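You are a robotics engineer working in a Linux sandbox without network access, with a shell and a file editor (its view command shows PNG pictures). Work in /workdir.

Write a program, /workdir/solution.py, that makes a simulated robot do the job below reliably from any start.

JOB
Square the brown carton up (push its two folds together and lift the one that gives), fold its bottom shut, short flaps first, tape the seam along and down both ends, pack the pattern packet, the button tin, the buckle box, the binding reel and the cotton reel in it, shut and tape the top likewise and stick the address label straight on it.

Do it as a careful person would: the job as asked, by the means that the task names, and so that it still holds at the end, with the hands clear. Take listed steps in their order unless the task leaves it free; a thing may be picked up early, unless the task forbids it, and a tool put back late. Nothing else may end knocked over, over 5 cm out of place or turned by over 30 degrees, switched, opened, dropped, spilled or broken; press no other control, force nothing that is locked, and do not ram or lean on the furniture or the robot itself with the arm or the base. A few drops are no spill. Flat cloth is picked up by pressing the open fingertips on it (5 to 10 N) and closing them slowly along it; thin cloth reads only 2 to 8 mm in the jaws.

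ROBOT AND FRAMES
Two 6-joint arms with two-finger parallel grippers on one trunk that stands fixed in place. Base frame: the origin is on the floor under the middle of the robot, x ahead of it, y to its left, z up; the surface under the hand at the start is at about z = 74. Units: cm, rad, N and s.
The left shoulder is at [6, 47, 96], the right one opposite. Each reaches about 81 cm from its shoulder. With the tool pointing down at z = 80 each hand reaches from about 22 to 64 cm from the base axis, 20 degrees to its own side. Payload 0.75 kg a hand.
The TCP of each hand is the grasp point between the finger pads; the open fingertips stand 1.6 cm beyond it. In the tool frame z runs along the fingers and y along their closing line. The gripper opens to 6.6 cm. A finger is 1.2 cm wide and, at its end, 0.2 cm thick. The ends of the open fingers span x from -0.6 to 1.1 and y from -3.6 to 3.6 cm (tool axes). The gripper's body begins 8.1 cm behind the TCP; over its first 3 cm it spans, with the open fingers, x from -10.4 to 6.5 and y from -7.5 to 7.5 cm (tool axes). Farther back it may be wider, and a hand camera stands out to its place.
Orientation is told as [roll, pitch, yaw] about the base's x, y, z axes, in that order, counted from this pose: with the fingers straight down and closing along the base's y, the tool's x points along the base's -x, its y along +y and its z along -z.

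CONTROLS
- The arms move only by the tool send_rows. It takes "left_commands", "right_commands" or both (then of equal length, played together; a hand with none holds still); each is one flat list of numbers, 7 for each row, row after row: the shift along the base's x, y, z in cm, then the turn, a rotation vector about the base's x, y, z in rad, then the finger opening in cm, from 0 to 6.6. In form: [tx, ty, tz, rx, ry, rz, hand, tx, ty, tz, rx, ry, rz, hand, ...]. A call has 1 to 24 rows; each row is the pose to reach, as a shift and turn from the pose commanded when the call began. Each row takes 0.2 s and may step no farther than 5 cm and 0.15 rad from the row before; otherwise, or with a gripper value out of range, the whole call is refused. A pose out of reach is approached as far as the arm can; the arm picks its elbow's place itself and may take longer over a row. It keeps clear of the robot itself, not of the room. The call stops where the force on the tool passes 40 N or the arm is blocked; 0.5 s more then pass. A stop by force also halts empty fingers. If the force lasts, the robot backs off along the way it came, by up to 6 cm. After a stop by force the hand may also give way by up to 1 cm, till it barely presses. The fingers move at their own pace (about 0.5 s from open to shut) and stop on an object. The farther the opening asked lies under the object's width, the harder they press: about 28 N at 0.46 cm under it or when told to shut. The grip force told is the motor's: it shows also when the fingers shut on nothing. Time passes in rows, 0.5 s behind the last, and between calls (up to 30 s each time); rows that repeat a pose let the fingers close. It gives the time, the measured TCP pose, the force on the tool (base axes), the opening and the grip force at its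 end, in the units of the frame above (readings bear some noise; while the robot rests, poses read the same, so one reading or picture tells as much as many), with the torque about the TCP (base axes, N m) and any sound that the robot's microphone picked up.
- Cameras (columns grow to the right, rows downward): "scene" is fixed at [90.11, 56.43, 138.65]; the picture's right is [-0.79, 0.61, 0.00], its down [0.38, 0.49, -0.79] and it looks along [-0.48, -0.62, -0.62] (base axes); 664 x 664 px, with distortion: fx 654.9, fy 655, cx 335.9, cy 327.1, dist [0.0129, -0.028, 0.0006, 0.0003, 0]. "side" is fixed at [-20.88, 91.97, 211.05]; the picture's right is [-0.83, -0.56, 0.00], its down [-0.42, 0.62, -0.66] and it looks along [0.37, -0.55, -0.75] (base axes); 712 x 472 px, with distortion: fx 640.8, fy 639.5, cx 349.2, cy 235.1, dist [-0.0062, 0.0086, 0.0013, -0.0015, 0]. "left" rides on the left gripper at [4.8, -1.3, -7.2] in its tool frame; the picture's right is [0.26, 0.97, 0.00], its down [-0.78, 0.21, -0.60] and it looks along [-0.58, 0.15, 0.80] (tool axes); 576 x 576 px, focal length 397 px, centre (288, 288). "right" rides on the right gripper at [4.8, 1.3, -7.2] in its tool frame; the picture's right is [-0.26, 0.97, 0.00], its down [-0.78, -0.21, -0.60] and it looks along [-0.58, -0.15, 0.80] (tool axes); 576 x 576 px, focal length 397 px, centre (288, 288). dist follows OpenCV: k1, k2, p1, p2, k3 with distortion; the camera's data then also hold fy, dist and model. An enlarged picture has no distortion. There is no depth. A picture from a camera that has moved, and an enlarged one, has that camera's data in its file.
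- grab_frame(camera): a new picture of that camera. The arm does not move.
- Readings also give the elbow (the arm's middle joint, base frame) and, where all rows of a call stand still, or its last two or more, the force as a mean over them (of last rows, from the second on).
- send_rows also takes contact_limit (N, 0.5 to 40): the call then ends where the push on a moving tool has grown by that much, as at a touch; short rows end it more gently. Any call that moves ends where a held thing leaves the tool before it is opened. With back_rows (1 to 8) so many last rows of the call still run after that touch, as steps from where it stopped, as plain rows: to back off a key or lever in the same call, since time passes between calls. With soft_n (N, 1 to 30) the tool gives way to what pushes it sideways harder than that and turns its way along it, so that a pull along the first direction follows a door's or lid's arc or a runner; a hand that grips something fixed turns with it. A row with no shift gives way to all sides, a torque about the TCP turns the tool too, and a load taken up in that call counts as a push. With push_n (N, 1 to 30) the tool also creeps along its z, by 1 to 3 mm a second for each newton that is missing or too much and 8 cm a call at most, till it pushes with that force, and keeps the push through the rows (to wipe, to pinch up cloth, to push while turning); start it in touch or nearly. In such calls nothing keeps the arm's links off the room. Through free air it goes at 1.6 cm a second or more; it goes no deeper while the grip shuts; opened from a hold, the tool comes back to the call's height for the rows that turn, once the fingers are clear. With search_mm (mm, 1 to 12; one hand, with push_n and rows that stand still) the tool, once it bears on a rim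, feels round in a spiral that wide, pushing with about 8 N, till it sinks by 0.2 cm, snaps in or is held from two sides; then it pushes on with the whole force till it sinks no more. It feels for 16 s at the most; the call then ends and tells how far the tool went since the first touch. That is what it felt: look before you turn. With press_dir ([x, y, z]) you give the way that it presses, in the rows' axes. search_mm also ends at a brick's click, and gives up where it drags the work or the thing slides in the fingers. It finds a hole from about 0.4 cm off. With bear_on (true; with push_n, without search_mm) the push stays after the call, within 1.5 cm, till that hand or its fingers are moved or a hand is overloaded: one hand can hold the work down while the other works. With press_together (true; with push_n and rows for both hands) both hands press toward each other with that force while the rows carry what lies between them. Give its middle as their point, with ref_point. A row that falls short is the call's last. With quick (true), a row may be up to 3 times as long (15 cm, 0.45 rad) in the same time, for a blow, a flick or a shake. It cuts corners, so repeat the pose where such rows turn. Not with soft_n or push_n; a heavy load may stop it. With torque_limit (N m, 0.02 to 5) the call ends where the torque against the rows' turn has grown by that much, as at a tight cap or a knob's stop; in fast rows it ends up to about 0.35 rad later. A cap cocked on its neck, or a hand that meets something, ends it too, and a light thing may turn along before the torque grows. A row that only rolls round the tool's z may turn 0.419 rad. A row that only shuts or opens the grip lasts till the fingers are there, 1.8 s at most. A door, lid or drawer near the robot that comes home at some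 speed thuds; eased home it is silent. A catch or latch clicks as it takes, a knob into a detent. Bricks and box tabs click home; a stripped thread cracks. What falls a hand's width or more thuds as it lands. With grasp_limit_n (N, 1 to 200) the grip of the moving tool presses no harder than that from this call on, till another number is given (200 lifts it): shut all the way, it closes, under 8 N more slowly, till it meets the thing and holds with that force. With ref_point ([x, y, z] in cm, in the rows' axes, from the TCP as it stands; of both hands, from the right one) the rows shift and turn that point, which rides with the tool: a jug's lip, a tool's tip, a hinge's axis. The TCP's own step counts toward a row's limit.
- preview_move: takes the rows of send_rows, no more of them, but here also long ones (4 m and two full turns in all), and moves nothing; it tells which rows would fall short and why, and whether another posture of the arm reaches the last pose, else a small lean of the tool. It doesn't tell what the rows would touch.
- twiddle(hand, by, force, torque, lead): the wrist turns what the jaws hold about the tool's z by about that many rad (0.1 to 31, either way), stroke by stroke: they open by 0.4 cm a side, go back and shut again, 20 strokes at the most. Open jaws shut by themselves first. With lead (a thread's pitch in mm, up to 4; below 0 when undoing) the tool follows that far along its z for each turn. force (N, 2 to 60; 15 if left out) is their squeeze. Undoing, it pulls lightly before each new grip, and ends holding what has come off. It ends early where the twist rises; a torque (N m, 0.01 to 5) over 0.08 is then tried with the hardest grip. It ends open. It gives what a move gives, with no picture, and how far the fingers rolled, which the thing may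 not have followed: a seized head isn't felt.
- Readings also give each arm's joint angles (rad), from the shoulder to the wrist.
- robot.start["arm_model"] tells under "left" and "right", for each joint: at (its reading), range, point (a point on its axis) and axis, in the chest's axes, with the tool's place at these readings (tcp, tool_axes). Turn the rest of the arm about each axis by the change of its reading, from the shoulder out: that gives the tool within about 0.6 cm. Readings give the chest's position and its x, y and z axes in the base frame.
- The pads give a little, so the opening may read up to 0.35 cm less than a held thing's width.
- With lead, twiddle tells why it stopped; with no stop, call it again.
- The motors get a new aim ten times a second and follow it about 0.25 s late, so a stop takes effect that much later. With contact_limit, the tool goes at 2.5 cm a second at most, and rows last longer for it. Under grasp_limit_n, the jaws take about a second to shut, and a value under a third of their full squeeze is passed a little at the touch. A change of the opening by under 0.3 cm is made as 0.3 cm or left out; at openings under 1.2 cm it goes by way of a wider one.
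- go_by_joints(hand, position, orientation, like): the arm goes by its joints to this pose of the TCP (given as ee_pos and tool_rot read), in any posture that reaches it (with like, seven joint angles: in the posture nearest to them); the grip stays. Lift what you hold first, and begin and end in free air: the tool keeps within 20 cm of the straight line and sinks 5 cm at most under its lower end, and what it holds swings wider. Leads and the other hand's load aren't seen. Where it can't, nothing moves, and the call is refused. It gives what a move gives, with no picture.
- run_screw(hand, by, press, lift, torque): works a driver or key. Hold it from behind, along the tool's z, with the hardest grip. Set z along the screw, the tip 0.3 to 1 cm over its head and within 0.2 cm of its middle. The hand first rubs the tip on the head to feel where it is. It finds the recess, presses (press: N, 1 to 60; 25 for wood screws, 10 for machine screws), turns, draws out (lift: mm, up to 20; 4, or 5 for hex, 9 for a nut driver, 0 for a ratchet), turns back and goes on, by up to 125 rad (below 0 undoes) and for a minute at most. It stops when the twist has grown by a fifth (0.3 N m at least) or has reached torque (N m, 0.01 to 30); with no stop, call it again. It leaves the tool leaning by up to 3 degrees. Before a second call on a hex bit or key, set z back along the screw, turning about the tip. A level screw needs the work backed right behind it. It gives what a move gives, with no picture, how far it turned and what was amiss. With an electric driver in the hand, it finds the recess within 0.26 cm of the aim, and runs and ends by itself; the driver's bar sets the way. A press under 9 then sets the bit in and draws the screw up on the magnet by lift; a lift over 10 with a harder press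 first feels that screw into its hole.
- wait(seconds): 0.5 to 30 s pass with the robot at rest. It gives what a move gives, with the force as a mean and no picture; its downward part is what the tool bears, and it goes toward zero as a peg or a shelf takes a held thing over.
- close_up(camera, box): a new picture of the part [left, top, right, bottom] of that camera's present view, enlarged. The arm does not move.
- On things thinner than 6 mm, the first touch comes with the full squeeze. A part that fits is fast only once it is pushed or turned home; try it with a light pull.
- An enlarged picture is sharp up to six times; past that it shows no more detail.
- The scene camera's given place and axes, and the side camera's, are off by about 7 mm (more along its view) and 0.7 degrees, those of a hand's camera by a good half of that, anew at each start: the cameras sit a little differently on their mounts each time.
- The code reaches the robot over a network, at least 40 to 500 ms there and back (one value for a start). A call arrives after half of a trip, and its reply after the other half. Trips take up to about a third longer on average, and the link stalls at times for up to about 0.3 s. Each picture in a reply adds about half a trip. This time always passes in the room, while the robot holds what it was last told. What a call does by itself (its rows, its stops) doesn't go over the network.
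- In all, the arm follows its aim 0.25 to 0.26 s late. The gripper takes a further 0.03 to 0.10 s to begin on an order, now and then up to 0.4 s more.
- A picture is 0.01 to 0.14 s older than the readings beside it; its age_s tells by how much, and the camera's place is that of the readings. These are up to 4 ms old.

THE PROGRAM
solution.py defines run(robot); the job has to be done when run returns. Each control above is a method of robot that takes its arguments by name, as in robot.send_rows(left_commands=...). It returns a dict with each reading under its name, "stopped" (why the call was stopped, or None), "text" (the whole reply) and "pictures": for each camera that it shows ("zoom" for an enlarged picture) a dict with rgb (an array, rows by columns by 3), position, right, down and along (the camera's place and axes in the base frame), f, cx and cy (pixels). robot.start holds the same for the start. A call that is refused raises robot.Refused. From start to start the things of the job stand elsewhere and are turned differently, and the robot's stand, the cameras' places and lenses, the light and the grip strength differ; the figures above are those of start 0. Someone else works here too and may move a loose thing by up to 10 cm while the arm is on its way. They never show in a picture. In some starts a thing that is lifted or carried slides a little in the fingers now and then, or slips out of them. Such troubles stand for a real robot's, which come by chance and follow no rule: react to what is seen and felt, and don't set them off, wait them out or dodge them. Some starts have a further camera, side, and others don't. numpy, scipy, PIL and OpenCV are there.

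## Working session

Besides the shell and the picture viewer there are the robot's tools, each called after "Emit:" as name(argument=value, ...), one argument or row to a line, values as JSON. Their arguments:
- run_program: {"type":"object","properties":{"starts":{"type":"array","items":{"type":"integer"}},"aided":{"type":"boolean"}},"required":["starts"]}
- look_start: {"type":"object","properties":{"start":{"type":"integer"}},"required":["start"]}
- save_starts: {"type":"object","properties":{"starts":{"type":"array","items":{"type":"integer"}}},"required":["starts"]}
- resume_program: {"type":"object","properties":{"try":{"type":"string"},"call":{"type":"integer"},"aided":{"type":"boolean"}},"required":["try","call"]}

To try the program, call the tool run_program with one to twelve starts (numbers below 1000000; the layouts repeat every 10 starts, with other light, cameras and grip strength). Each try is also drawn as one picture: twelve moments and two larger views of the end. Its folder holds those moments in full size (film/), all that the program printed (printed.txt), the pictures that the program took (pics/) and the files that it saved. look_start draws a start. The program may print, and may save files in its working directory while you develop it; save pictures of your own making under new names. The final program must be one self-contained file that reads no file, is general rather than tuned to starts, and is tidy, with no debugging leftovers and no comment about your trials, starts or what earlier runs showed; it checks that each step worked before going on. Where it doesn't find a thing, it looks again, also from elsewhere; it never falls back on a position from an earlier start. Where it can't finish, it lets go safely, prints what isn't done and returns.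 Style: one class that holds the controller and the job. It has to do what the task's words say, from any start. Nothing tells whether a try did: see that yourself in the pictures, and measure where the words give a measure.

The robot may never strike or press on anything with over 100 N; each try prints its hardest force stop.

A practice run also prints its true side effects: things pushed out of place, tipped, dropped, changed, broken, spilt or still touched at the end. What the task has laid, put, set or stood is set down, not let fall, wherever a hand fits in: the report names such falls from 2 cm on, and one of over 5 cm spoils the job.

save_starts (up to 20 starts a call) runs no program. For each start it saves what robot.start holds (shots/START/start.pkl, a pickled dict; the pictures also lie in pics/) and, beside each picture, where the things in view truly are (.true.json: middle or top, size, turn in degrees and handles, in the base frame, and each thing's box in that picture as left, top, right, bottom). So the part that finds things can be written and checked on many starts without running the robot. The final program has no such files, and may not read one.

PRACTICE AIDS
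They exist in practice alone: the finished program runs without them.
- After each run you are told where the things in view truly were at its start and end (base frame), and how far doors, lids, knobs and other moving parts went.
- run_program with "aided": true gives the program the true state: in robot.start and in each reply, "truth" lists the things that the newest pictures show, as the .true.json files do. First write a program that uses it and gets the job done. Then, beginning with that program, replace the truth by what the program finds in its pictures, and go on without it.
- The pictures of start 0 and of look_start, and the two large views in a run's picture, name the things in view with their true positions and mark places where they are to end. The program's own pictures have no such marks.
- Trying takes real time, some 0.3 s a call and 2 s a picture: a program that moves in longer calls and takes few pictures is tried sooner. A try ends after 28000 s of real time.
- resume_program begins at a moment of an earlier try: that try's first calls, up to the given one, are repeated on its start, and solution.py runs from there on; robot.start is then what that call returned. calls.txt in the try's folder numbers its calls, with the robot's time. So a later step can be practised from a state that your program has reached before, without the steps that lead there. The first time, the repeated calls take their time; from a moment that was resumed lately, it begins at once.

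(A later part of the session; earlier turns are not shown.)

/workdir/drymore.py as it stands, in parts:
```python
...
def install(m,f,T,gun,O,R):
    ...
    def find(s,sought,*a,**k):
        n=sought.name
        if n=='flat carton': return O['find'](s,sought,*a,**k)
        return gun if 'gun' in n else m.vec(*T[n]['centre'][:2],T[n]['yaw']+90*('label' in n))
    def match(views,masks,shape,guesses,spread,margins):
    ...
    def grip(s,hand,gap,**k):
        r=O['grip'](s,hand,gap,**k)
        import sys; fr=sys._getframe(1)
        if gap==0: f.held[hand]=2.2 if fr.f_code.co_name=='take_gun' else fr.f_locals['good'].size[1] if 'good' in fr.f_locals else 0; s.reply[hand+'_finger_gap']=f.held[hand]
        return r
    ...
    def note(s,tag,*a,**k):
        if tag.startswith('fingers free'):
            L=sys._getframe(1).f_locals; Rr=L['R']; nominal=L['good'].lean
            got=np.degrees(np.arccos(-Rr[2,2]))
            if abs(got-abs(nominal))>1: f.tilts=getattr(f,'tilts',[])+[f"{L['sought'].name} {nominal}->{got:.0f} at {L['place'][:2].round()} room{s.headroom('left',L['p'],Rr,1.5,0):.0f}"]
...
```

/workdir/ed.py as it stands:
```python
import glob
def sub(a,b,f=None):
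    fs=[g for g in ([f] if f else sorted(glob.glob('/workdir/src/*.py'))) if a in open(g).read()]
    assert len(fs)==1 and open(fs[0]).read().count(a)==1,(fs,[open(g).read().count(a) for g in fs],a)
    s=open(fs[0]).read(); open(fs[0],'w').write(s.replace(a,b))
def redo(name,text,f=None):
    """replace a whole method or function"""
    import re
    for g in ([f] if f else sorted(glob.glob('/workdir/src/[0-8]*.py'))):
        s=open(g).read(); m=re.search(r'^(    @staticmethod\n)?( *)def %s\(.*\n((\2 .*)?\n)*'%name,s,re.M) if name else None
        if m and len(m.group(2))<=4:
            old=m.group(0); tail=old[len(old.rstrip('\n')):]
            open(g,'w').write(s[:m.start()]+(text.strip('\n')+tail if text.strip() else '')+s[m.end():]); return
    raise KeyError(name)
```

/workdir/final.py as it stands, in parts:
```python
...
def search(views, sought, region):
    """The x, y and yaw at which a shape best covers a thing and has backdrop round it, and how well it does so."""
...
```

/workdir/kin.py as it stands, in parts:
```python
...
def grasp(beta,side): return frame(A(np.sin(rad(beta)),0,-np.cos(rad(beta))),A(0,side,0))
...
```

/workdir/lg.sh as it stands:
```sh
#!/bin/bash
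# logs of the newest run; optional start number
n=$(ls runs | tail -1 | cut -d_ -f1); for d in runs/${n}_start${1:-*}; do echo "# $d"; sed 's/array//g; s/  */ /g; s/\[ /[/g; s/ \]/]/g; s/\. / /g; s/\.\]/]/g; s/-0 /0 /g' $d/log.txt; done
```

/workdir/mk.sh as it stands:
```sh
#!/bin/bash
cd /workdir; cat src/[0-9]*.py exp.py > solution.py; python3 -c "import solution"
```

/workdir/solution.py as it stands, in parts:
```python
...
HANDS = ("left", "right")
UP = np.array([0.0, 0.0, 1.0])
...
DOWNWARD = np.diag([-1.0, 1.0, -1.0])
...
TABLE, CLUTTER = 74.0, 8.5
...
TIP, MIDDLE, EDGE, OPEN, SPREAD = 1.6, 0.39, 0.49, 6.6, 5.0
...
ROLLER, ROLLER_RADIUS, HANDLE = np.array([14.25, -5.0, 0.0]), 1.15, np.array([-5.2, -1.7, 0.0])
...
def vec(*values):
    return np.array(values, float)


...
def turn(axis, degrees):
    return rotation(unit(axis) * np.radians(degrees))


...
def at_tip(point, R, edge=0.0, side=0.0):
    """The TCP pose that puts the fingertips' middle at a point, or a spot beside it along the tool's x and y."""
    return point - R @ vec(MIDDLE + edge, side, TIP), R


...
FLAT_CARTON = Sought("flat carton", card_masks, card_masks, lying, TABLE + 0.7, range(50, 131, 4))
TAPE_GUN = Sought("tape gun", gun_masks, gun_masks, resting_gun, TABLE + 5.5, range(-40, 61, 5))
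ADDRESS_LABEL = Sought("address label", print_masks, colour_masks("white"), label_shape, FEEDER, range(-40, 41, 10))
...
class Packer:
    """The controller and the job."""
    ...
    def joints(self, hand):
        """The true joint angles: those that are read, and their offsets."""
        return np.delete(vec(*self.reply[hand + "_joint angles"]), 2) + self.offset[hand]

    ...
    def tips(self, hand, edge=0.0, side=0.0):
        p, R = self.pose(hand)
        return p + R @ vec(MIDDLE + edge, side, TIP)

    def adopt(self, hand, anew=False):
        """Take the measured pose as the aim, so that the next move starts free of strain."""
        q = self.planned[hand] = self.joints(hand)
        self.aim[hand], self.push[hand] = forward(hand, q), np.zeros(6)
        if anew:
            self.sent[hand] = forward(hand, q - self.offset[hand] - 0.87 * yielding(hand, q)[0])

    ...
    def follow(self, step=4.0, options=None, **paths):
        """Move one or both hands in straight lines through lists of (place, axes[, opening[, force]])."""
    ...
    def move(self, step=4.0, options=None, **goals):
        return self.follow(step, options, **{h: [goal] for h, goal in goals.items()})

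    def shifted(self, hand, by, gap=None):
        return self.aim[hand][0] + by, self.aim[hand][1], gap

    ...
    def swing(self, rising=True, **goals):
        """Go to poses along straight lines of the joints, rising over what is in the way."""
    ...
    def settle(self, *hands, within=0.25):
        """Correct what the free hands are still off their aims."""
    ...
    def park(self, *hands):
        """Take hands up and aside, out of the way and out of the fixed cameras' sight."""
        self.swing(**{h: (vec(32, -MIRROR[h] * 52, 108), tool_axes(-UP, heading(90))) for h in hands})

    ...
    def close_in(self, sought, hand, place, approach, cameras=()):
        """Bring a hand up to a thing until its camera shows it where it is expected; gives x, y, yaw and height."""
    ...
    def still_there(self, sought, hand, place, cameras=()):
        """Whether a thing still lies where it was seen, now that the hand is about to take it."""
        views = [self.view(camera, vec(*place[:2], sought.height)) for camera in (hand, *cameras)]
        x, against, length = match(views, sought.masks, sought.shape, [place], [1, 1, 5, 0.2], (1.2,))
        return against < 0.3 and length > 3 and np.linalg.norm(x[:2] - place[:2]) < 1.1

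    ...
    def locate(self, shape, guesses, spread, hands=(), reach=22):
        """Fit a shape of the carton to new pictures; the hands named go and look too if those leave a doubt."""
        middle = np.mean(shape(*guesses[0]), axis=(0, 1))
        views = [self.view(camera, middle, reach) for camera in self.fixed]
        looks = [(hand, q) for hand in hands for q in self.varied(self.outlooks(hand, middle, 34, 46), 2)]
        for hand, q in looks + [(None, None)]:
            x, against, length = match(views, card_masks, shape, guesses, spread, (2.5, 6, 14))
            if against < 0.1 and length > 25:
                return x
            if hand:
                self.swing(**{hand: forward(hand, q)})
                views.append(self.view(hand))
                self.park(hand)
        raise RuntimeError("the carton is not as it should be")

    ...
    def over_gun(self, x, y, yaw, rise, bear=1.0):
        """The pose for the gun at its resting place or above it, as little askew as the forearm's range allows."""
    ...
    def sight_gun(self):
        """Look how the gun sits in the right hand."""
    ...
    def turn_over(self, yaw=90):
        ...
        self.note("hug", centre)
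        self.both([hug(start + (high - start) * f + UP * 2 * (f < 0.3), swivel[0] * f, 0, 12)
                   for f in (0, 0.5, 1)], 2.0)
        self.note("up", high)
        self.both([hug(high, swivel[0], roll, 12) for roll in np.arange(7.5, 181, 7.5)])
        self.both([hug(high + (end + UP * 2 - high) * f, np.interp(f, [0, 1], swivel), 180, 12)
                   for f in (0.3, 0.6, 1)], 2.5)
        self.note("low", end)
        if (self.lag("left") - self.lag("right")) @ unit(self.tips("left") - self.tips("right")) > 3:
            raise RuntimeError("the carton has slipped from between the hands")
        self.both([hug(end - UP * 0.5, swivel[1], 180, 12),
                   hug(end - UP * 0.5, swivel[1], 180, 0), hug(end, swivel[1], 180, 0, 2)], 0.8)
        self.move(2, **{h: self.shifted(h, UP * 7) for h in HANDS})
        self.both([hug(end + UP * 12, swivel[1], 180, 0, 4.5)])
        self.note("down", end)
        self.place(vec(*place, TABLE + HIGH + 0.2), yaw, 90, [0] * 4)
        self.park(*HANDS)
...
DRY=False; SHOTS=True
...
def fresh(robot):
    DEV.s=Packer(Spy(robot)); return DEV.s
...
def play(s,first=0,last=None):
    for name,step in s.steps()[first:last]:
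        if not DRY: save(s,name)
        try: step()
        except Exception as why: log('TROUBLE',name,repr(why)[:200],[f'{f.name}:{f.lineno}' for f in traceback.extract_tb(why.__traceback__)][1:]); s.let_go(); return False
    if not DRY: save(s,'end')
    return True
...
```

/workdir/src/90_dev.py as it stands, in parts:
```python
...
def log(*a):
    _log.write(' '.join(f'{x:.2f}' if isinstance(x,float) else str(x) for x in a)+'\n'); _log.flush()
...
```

```bash
cd /workdir && python3 -c "
import cv2;i=cv2.imread('runs/078_start233/fit_0145.jpg');cv2.imwrite('v/m.png',cv2.resize(i,None,fx=0.7,fy=0.7,interpolation=cv2.INTER_AREA))"; grep -H 'fit .*err\[.*th=' runs/06[7-9]*/log.txt runs/07*/log.txt | awk '{for(i=1;i<=NF;i++) if($i~/^v[0-9]$/ && $(i+1)>=0.08) print}' | sed 's/runs.//; s/.log.txt//; s/  */ /g; s/fit \[[^]]*\]//' | cut -c1-150 | head -50
```

```text
067_start121:#163  v2 0.10 L35 err[-0.7 0.1 0. 0.3 -0.7] th=88 B[f90 b90 l90 r90] C[38.7 -7.3 86.6] y151
067_start122:#299  v2 0.08 L39 err[0.4 0.2 0. 0. 0.4] th=87 B[b90] T[f-19 b-21] C[39.1 -0.8 79.2] y88
067_start125:#153  v2 0.09 L24 err[-0.5 -0.3 0. 0.1 0.6] th=88 B[f90 b90 l90 r90] C[38.6 -6.7 86.6] y157
067_start129:#150  v2 0.09 L38 err[-0.4 0.1 0. -1.3 0.2] th=88 B[f90 b90 l90 r90] C[38.4 -7.1 86.6] y154
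068_start132:#135  v2 0.08 L38 err[ 0.4 0.7 -0.3 0.8 0.6] th=88 B[b45 l93 r89] C[37.8 -6.4 87. ] y146
068_start132:#152  v2 0.08 L26 err[-0. 0.5 0. 1.4 0.6] th=87 B[f90 b90 l90 r90] C[37.9 -6.9 86.6] y149
068_start145:#154  v2 0.10 L28 err[-0.3 -0.1 0. -0.2 2.3] th=87 B[f90 b90 l90 r90] C[37.2 -7.1 86.6] y150
068_start148:#152  v2 0.09 L31 err[-0.5 -0.2 0. -0.8 0.8] th=87 B[f90 b90 l90 r90] C[37.9 -6.7 86.6] y151
070_start172:#153  v2 0.09 L32 err[-0. 0.4 0. 0.6 0.3] th=87 B[f90 b90 l90 r90] C[37.3 -7.6 86.6] y149
070_start175:#157  v2 0.08 L40 err[ 0.1 0.6 0. -1.2 -0.6] th=87 B[f90 b90 l90 r90] T[f7] C[38.5 -6.2 86.6] y150
070_start178:#135  v2 0.12 L30 err[ 0.1 -0.3 -0.4 -0.8 2.6] th=87 B[b42 l98 r98] C[37.7 -6.3 87. ] y148 TILT4
070_start179:#195  v2 0.12 L33 err[-0.7 0.3 0. -1.3 2.3] th=87 B[f90 b90 l90 r90] T[f9] C[38.9 -6.7 86.6] y151
070_start179:#198  v3 0.09 L58 err[-0.7 0.5 0. -0.2 4.1] th=87 B[f90 b90 l90 r90] T[f9] C[38.8 -6.9 86.6] y150
071_start188:#153  v2 0.09 L51 err[-0. 0.6 0. -0. 0.4] th=88 B[f90 b90 l90 r90] T[f6] C[38.5 -5.9 86.6] y150
071_start200:#140  v2 0.09 L37 err[-0.1 0.3 -0.1 -0.3 -4. ] th=87 B[b45 l92 r89] C[38.2 -5.8 86.7] y149
074_start200:#150  v2 0.09 L37 err[-0.1 0.5 -0.1 0.1 -3.5] th=87 B[b46 l92 r89] C[38.7 -5.6 86.7] y147
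075_start211:#169  v2 0.08 L30 err[-0.7 0.4 0. 0.3 0.7] th=87 B[f90 b90 l90 r90] T[f6] C[39.4 -6.9 86.6] y148
077_start230:#133  v2 0.08 L34 err[-0.6 -0.4 0. -0.5 1.7] th=87 B[f90 b90 l90 r90] C[38.9 -6. 86.6] y149
077_start235:#137  v2 0.08 L23 err[-0. 0.3 0. -1.3 -0.4] th=87 B[f90 b90 l90 r90] C[38.6 -6.6 86.6] y150
077_start236:#138  v2 0.09 L27 err[-0.3 0.8 0. -2.1 -1.5] th=87 B[f90 b90 l90 r90] C[38.8 -7. 86.6] y149
077_start237:#740  v2 0.08 L29 err[-0.3 -1.6 -0.2 -8.3 -6.8] th=87 B[b90 l90] T[f2 b-9 l93 r66] C[37.1 0.5 79.4] y171
077_start238:#136  v2 0.09 L36 err[-0.3 -0.2 0. -0.1 -0. ] th=87 B[f90 b90 l90 r90] C[38.7 -6.5 86.6] y147
077_start241:#152  v2 0.10 L41 err[-0.1 0.8 0. -0.1 -1.7] th=87 B[f90 b90 l90 r90] C[38.8 -6.7 86.6] y149
078_start233:#139  v2 0.12 L38 err[ 0.3 0.2 0. -0.4 -2.6] th=87 B[f90 b90 l90 r90] C[38.9 -6.2 86.6] y150
078_start233:#142  v3 0.11 L50 err[-0.1 -0.4 0. 0.1 -0.4] th=87 B[f90 b90 l90 r90] T[f7] C[38.8 -6.3 86.6] y149
078_start233:#145  v4 0.11 L64 err[-0.3 -0.5 0. -0.8 -0.2] th=87 B[f90 b90 l90 r90] T[f7] C[39. -6.3 86.6] y150
078_start238:#135  v2 0.09 L37 err[-0.2 -0. 0. 0.4 0.2] th=87 B[f90 b90 l90 r90] C[38.7 -6.9 86.6] y149
078_start244:#133  v2 0.08 L42 err[-0.8 -0.4 0. -1. 0.1] th=87 B[f90 b90 l90 r90] C[38.9 -6. 86.6] y149
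078_start249:#134  v2 0.09 L29 err[-0.2 -0.3 0. -1.3 3.4] th=87 B[f90 b90 l90 r90] T[f7 b-4] C[39.1 -6.5 86.6] y150
078_start250:#152  v2 0.08 L43 err[-0.4 -0.2 0. -0.7 -0.7] th=87 B[f90 b90 l90 r90] T[f6] C[39.2 -6.3 86.6] y149
078_start251:#135  v2 0.09 L29 err[-0.3 0.4 0. 0. -0.7] th=88 B[f90 b90 l90 r90] C[38.5 -7.4 86.6] y147
```

View /workdir/v/m.png

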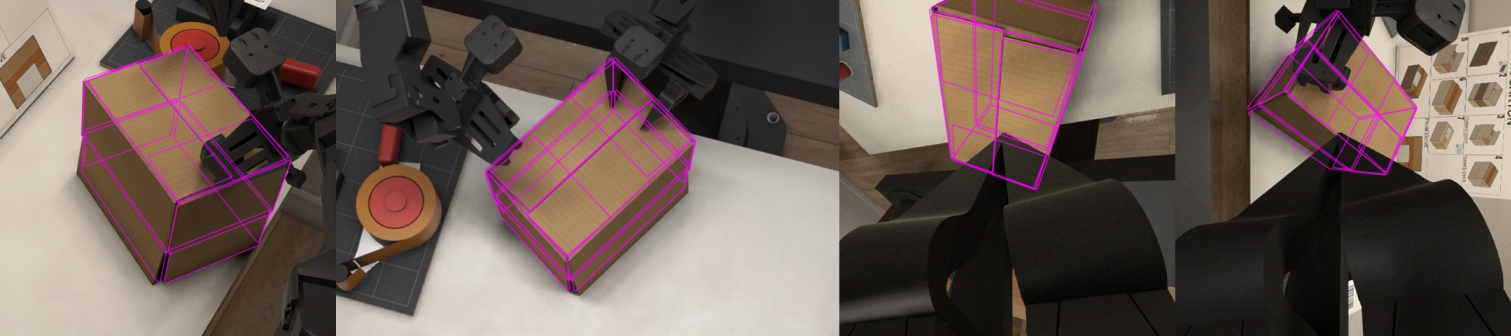

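```bash
cd /workdir && cat > t78.py <<'EOF'
import glob,re,collections
D=collections.defaultdict(list)
for d in sorted(glob.glob('runs/07[0-58]_*')+glob.glob('runs/077_*')):
    try: L=open(d+'/log.txt').read().split('\n')
    except: continue
    stage='';drop=False
    for l in L:
        if l.startswith('=='): stage=' '.join(l.split()[2:-2]); drop=False
        if 'DROP' in l: drop=True
        m=re.search(r'calibrated \[.*?\] ([\d.]+) .*\[([^\]]*)\]$',l)
        if m: D['calib'].append((float(m[1]),max(map(float,m[2].split())),d[5:]))
        m=re.search(r'fit \[.*?\] v(\d) ([\d.]+) L(\d+) (.*?) ?err',l)
        if m and not drop: D[(stage,m[4] or 'carton')].append((float(m[2]),int(m[3]),d[5:]+l.split()[0]))
for k,v in D.items():
    a=sorted(v,reverse=True); b=sorted(v,key=lambda x:x[1],reverse=k=='calib')
    print(k,len(v),'against',[x[0] for x in a[:5]],a[0][2],'L',[x[1] for x in b[:5]],b[0][2])
EOF
python3 t78.py; grep -h '#[0-9]* tape \[' runs/07[5-8]*/log.txt | python3 -c "
import sys,re,numpy as np
R=[]
for l in sys.stdin:
    p=[np.array([float(x) for x in re.findall(r'nan|[\d.]+',q)]) for q in re.findall(r'\(\[([^\]]*)\]',l)]
    if len(p)==3: R.append((np.nanmin(p[0]),np.sort(p[1])[1],np.nanmin(p[2])))
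R=np.array(R); print(len(R),np.sort(R,axis=0)[:6].T)"
```

```text
calib 70 against [0.044, 0.025, 0.023, 0.021, 0.019] 072_start187 L [4.3, 3.0, 2.7, 2.3, 2.2] 072_start201
('square the carton up', 'carton') 166 against [0.05, 0.05, 0.04, 0.03, 0.03] 077_start230#76 L [51, 52, 53, 54, 57] 070_start175#53
('fold the bottom shut', 'carton') 572 against [0.12, 0.12, 0.12, 0.11, 0.11] 078_start233#139 L [23, 27, 29, 29, 30] 077_start235#137
('tape the bottom', 'gun') 329 against [0.19, 0.18, 0.18, 0.18, 0.17] 070_start179#218 L [13, 14, 14, 19, 20] 071_start200#259
('pack the goods', 'pattern packet') 138 against [0.03, 0.02, 0.01, 0.01, 0.01] 071_start176#271 L [12, 17, 18, 18, 18] 070_start176#268
('pack the goods', 'button tin') 102 against [0.0, 0.0, 0.0, 0.0, 0.0] 071_start188#291 L [11, 12, 12, 12, 12] 075_start210#360
('pack the goods', 'buckle box') 92 against [0.07, 0.07, 0.06, 0.06, 0.06] 071_start186#321 L [19, 20, 20, 20, 20] 070_start172#306
('pack the goods', 'binding reel') 90 against [0.18, 0.08, 0.04, 0.01, 0.01] 071_start185#339 L [1, 8, 11, 11, 11] 071_start185#339
('pack the goods', 'cotton reel') 95 against [0.14, 0.11, 0.1, 0.09, 0.08] 070_start176#386 L [2, 3, 3, 3, 3] 070_start176#401
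('shut the top', 'carton') 158 against [0.08, 0.07, 0.05, 0.05, 0.05] 077_start237#740 L [14, 27, 29, 29, 29] 070_start140#538
('tape the top', 'gun') 281 against [0.2, 0.18, 0.18, 0.18, 0.17] 072_start191#439 L [19, 19, 20, 22, 23] 070_start140#593
('tape the top', 'carton') 6 against [0.07, 0.06, 0.06, 0.05, 0.03] 070_start140#721 L [29, 41, 42, 43, 43] 077_start237#806
('stick the label on', 'address label') 79 against [0.08, 0.07, 0.06, 0.06, 0.06] 075_start206#539 L [27, 34, 35, 37, 38] 070_start175#529
('stick the label on', 'carton') 36 against [0.05, 0.04, 0.03, 0.03, 0.03] 071_start181#515 L [30, 40, 47, 49, 52] 070_start175#539
('pack the goods', 'goods board') 6 against [0.23, 0.15, 0.14, 0.12, 0.12] 072_start196#363 L [0, 0, 0, 0, 0] 071_start182#315
('stick the label on', 'binding reel') 1 against [0.04] 071_start187#544 L [20] 071_start187#544
46 [[1.3 1.5 1.5 1.6 1.6 1.6]
 [4.8 5.7 6.3 6.6 6.7 6.9]
 [0.5 4.6 4.9 5.  5.1 5.4]]
```

```bash
cd /workdir && export PYTHONPATH=/workdir:$PYTHONPATH && cat > /tmp/e.py <<'EOF'
from ed import *
sub('''        for hand, q in looks + [(None, None)]:
''','''        for tries, (hand, q) in enumerate(looks + [(None, None)]):
''')
sub('''            if against < 0.1 and length > 25:
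''','''            if against < 0.13 + 0.02 * tries and length > 25:
''')
sub("range(-40, 61, 5)","range(-40, 81, 5)")
redo('take_gun','''    def draw_gun_back(self):
        """Draw the gun to its resting place by the handle's end; lying askew, it has the label feeder in the way."""
        def by_end(x, y, yaw, rise=0.0):
            G = turn(UP, yaw)
            return at_tip(vec(x, y, TABLE + 3.4 + rise) + G @ vec(-13, HANDLE[1], 0), G @ DOWNWARD)

        self.park("right")
        self.swing(right=(*by_end(*self.gun, 11), 4.8))
        self.move(2, right=by_end(*self.gun, 3.2))
        self.settle("right")
        if self.move(1.5, right=by_end(*self.gun)) and self.grip("right", 0):
            self.note(f"draw gap {self.reply['right_finger_gap']} q {self.joints('right')}", self.aim["right"][0], 20, ["right"])
            self.move(1.0, right=by_end(*self.rest))
            self.note(f"drawn gap {self.reply['right_finger_gap']} q {self.joints('right')}", self.aim["right"][0], 20, ["right"])
            self.grip("right", 4.8)
        self.move(2, right=self.shifted("right", UP * 11))
        self.park("right")
        self.gun = self.find(TAPE_GUN, "right", vec(*self.rest[:2], TABLE), 25)

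    def take_gun(self, fallen=False):
        """Take the tape gun by its handle and lift it."""
        def approach(*place):
            self.swing(right=(*self.over_gun(*place, 10)[:2], OPEN))

        def look():
            place = self.close_in(TAPE_GUN, "right", self.gun, approach, self.fixed)
            self.gun = place[:3]
            return place

        def caught():
            return 1.7 < self.reply["right_finger_gap"] < 2.8

        for _ in range(4):
            self.grasp = vec(45, 0, 0)
            place = look()
            if self.rest is None or not fallen and np.linalg.norm((self.gun - self.rest)[:2]) > 4.5:
                self.rest = self.gun
            off = self.gun - self.rest
            if np.linalg.norm(off[:2]) < 9 and np.linalg.norm(off * (1, 1, 0.3)) > 4.5:
                self.draw_gun_back()
                place = look()
            self.move(2, right=self.over_gun(*self.gun, 2.5, 0))
            if not self.reply["stopped"]:
                self.settle("right")
                if self.still_there(TAPE_GUN, "right", place, self.fixed):
                    self.move(1.5, right=self.over_gun(*self.gun, 0, 0))
                    self.grip("right", 0)
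            self.note(f"gun gap {self.reply['right_finger_gap']} q {self.joints('right')}")
            if caught():
                self.follow(1.5, right=[self.over_gun(*self.gun, rise) for rise in (2, 12)])
                if caught():
                    break
                fallen = True
            self.grip("right", OPEN)
            self.move(2, right=self.over_gun(*self.gun, 10, 0))
            self.park("right")
            self.gun = self.find(TAPE_GUN, "right", vec(*self.gun[:2], TABLE), 25)
        else:
            raise RuntimeError("the tape gun's handle is not caught")
        self.grasp[0] += 8
        self.sight_gun()
''')
EOF
python3 /tmp/e.py && python3 fin.py && for s in 238 242 244 249 251; do ./lg.sh $s | grep -m3 'gun err' | sed -n '1p;3p' | cut -c1-40 | tr '\n' ' '; echo; done
cat > exp.py <<'EOF'
def run(robot):
    global SHOTS
    SHOTS=False
    s=fresh(robot)
    seed=int(abs(robot.start['left_ee_pos'][0]*1000+robot.start['right_ee_pos'][1]*77)); rng=np.random.default_rng(seed)
    DEV.gun=int(rng.choice([7,7,7,8]))
    _send=Packer.send; _draw=Packer.draw_gun_back
    def send(self,rows,**o):
        import sys
        h=next(iter(rows[0])); f=sys._getframe(2)
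        if DEV.gun and f.f_code.co_name=='follow' and f.f_back.f_code.co_name=='take_gun' and rows[0][h][2]==0:
            rows=rows+[rows[-1]]; k,DEV.gun=min(DEV.gun,len(rows)-2),None
            _send(self,rows[:k]+[{h:(*r[h][:2],OPEN)} for r in rows[k:k+2]]+[{h:(*rows[k+1][h][:2],g)} for g in (OPEN,0,0)])
            log(f'#{DEV.n} DROP {h} row {k}/{len(rows)} tips',self.tips(h))
            if DRY: self.reply[h+'_finger_gap']=0; DEV.fell=vec(3,1,28)
            self.lost.add(h)
            for x in HANDS: self.adopt(x,anew=True)
            return False
        return _send(self,rows,**o)
    def draw(self):
        global SHOTS
        SHOTS=True; DEV.fell=0; _draw(self); SHOTS=False
    DEV.fell=0
    Packer.send=send; Packer.draw_gun_back=draw
    play(s,0,4)
    Packer.send=_send; Packer.draw_gun_back=_draw
EOF
sed -i "s/return gun if 'gun' in n/return gun+getattr(m.DEV,'fell',0) if 'gun' in n/" drymore.py
./mk.sh && sed -i 's/self.tips("right")) > 3:/self.tips("right")) > 30:/' solution.py && for i in 0 1 2 3 4 5 6 7 8 9; do timeout 500 python3 dry.py q $i 2>&1 | grep -v 'fold_long\|spread\|put_in\|tilts' ; grep 'TROUBLE' log.txt | head -5; done; ./mk.sh
```

```text
1904 lines; 0 over 120
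#139 fit [44 -26.4 12.3 77.7] v3 0.03 L7 #158 fit [44.7 -25.4 13.5 77.8] v3 0.04  
#142 fit [41.4 -26.3 6.7 77.8] v3 0.05 L #163 fit [41.5 -26.8 5.2 77.7] v3 0.04 L 
#137 fit [45.8 -34.2 8.5 77.9] v3 0.05 L #157 fit [46.4 -33.8 9.6 77.9] v3 0.05 L 
#139 fit [42.9 -42 10.9 77.8] v3 0.01 L9 #157 fit [44.7 -43 20.2 77.8] v3 0.02 L1 
#139 fit [48.5 -37.1 11.2 77.8] v3 0.03  #159 fit [50.9 -37.8 15.8 78] v3 0.03 L1 
start 0
  calls 144 time 297
start 1
  calls 149 time 310
start 2
  calls 150 time 313
start 3
  calls 148 time 309
start 4
  calls 149 time 313
start 5
  call 25 fold_short:1180  HANDS 1.5 apart
  calls 144 time 299
start 6
  calls 149 time 312
start 7
  calls 148 time 310
start 8
  calls 149 time 312
start 9
  calls 149 time 313
```

```bash
cd /workdir && cat exp.py && cat mk.sh && ls
```

```text
def run(robot):
    global SHOTS
    SHOTS=False
    s=fresh(robot)
    seed=int(abs(robot.start['left_ee_pos'][0]*1000+robot.start['right_ee_pos'][1]*77)); rng=np.random.default_rng(seed)
    DEV.gun=int(rng.choice([7,7,7,8]))
    _send=Packer.send; _draw=Packer.draw_gun_back
    def send(self,rows,**o):
        import sys
        h=next(iter(rows[0])); f=sys._getframe(2)
        if DEV.gun and f.f_code.co_name=='follow' and f.f_back.f_code.co_name=='take_gun' and rows[0][h][2]==0:
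            rows=rows+[rows[-1]]; k,DEV.gun=min(DEV.gun,len(rows)-2),None
            _send(self,rows[:k]+[{h:(*r[h][:2],OPEN)} for r in rows[k:k+2]]+[{h:(*rows[k+1][h][:2],g)} for g in (OPEN,0,0)])
            log(f'#{DEV.n} DROP {h} row {k}/{len(rows)} tips',self.tips(h))
            if DRY: self.reply[h+'_finger_gap']=0; DEV.fell=vec(3,1,28)
            self.lost.add(h)
            for x in HANDS: self.adopt(x,anew=True)
            return False
        return _send(self,rows,**o)
    def draw(self):
        global SHOTS
        SHOTS=True; DEV.fell=0; _draw(self); SHOTS=False
    DEV.fell=0
    Packer.send=send; Packer.draw_gun_back=draw
    play(s,0,4)
    Packer.send=_send; Packer.draw_gun_back=_draw
#!/bin/bash
cd /workdir; cat src/[0-9]*.py exp.py > solution.py; python3 -c "import solution"
base.py
dry.py
dry2.py
drymore.py
ed.py
exp.py
fake.py
fin.py
final.py
fit2.py
fit3.pkl
fit3.py
fit4.py
fit_0044.jpg
fit_0047.jpg
fit_0062.jpg
fit_0071.jpg
fit_0076.jpg
fit_0088.jpg
fit_0093.jpg
fit_0103.jpg
fit_0108.jpg
fit_0115.jpg
fit_0126.jpg
fitk.py
geo.py
guns.pkl
keys
kin.py
last.sh
lastn.sh
lastz.sh
lg.sh
lib.py
log.txt
mk.sh
mkkeys.py
mont.py
old
pf.py
pics
reach.py
rec.pkl
runs
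shots
solution.py
src
start0
t1.py
t10.py
t11.py
t12.py
t13.py
t14.py
t15.py
t16.py
t17.py
t18.py
t18b.py
t19.py
t2.py
t20.py
t21.py
t22.py
t23.py
t24.py
t25.py
t26.py
t27.py
t28.py
t29.py
t3.py
t30.py
t31.py
t32.py
t33.py
t34.py
t35.py
t36.py
t37.py
t38.py
t39.py
t4.py
t40.py
t41.py
t42.py
t43.py
t44.py
t45.py
t46.py
t47.py
t48.py
t49.py
t5.py
t50.py
t51.py
t52.py
t53.py
t54.py
t55.py
t56.py
t57.py
t58.py
t59.py
t6.py
t60.py
t61.py
t62.py
t63.py
t64.py
t65.py
t66.py
t67.py
t68.py
t69.py
t7.py
t70.py
t71.py
t72.py
t73.py
t74.py
t75.py
t76.py
t77.py
t78.py
t8.py
t9.py
tcam.py
v
views.pkl
vis.py
vp.py
which
wrap.py
```

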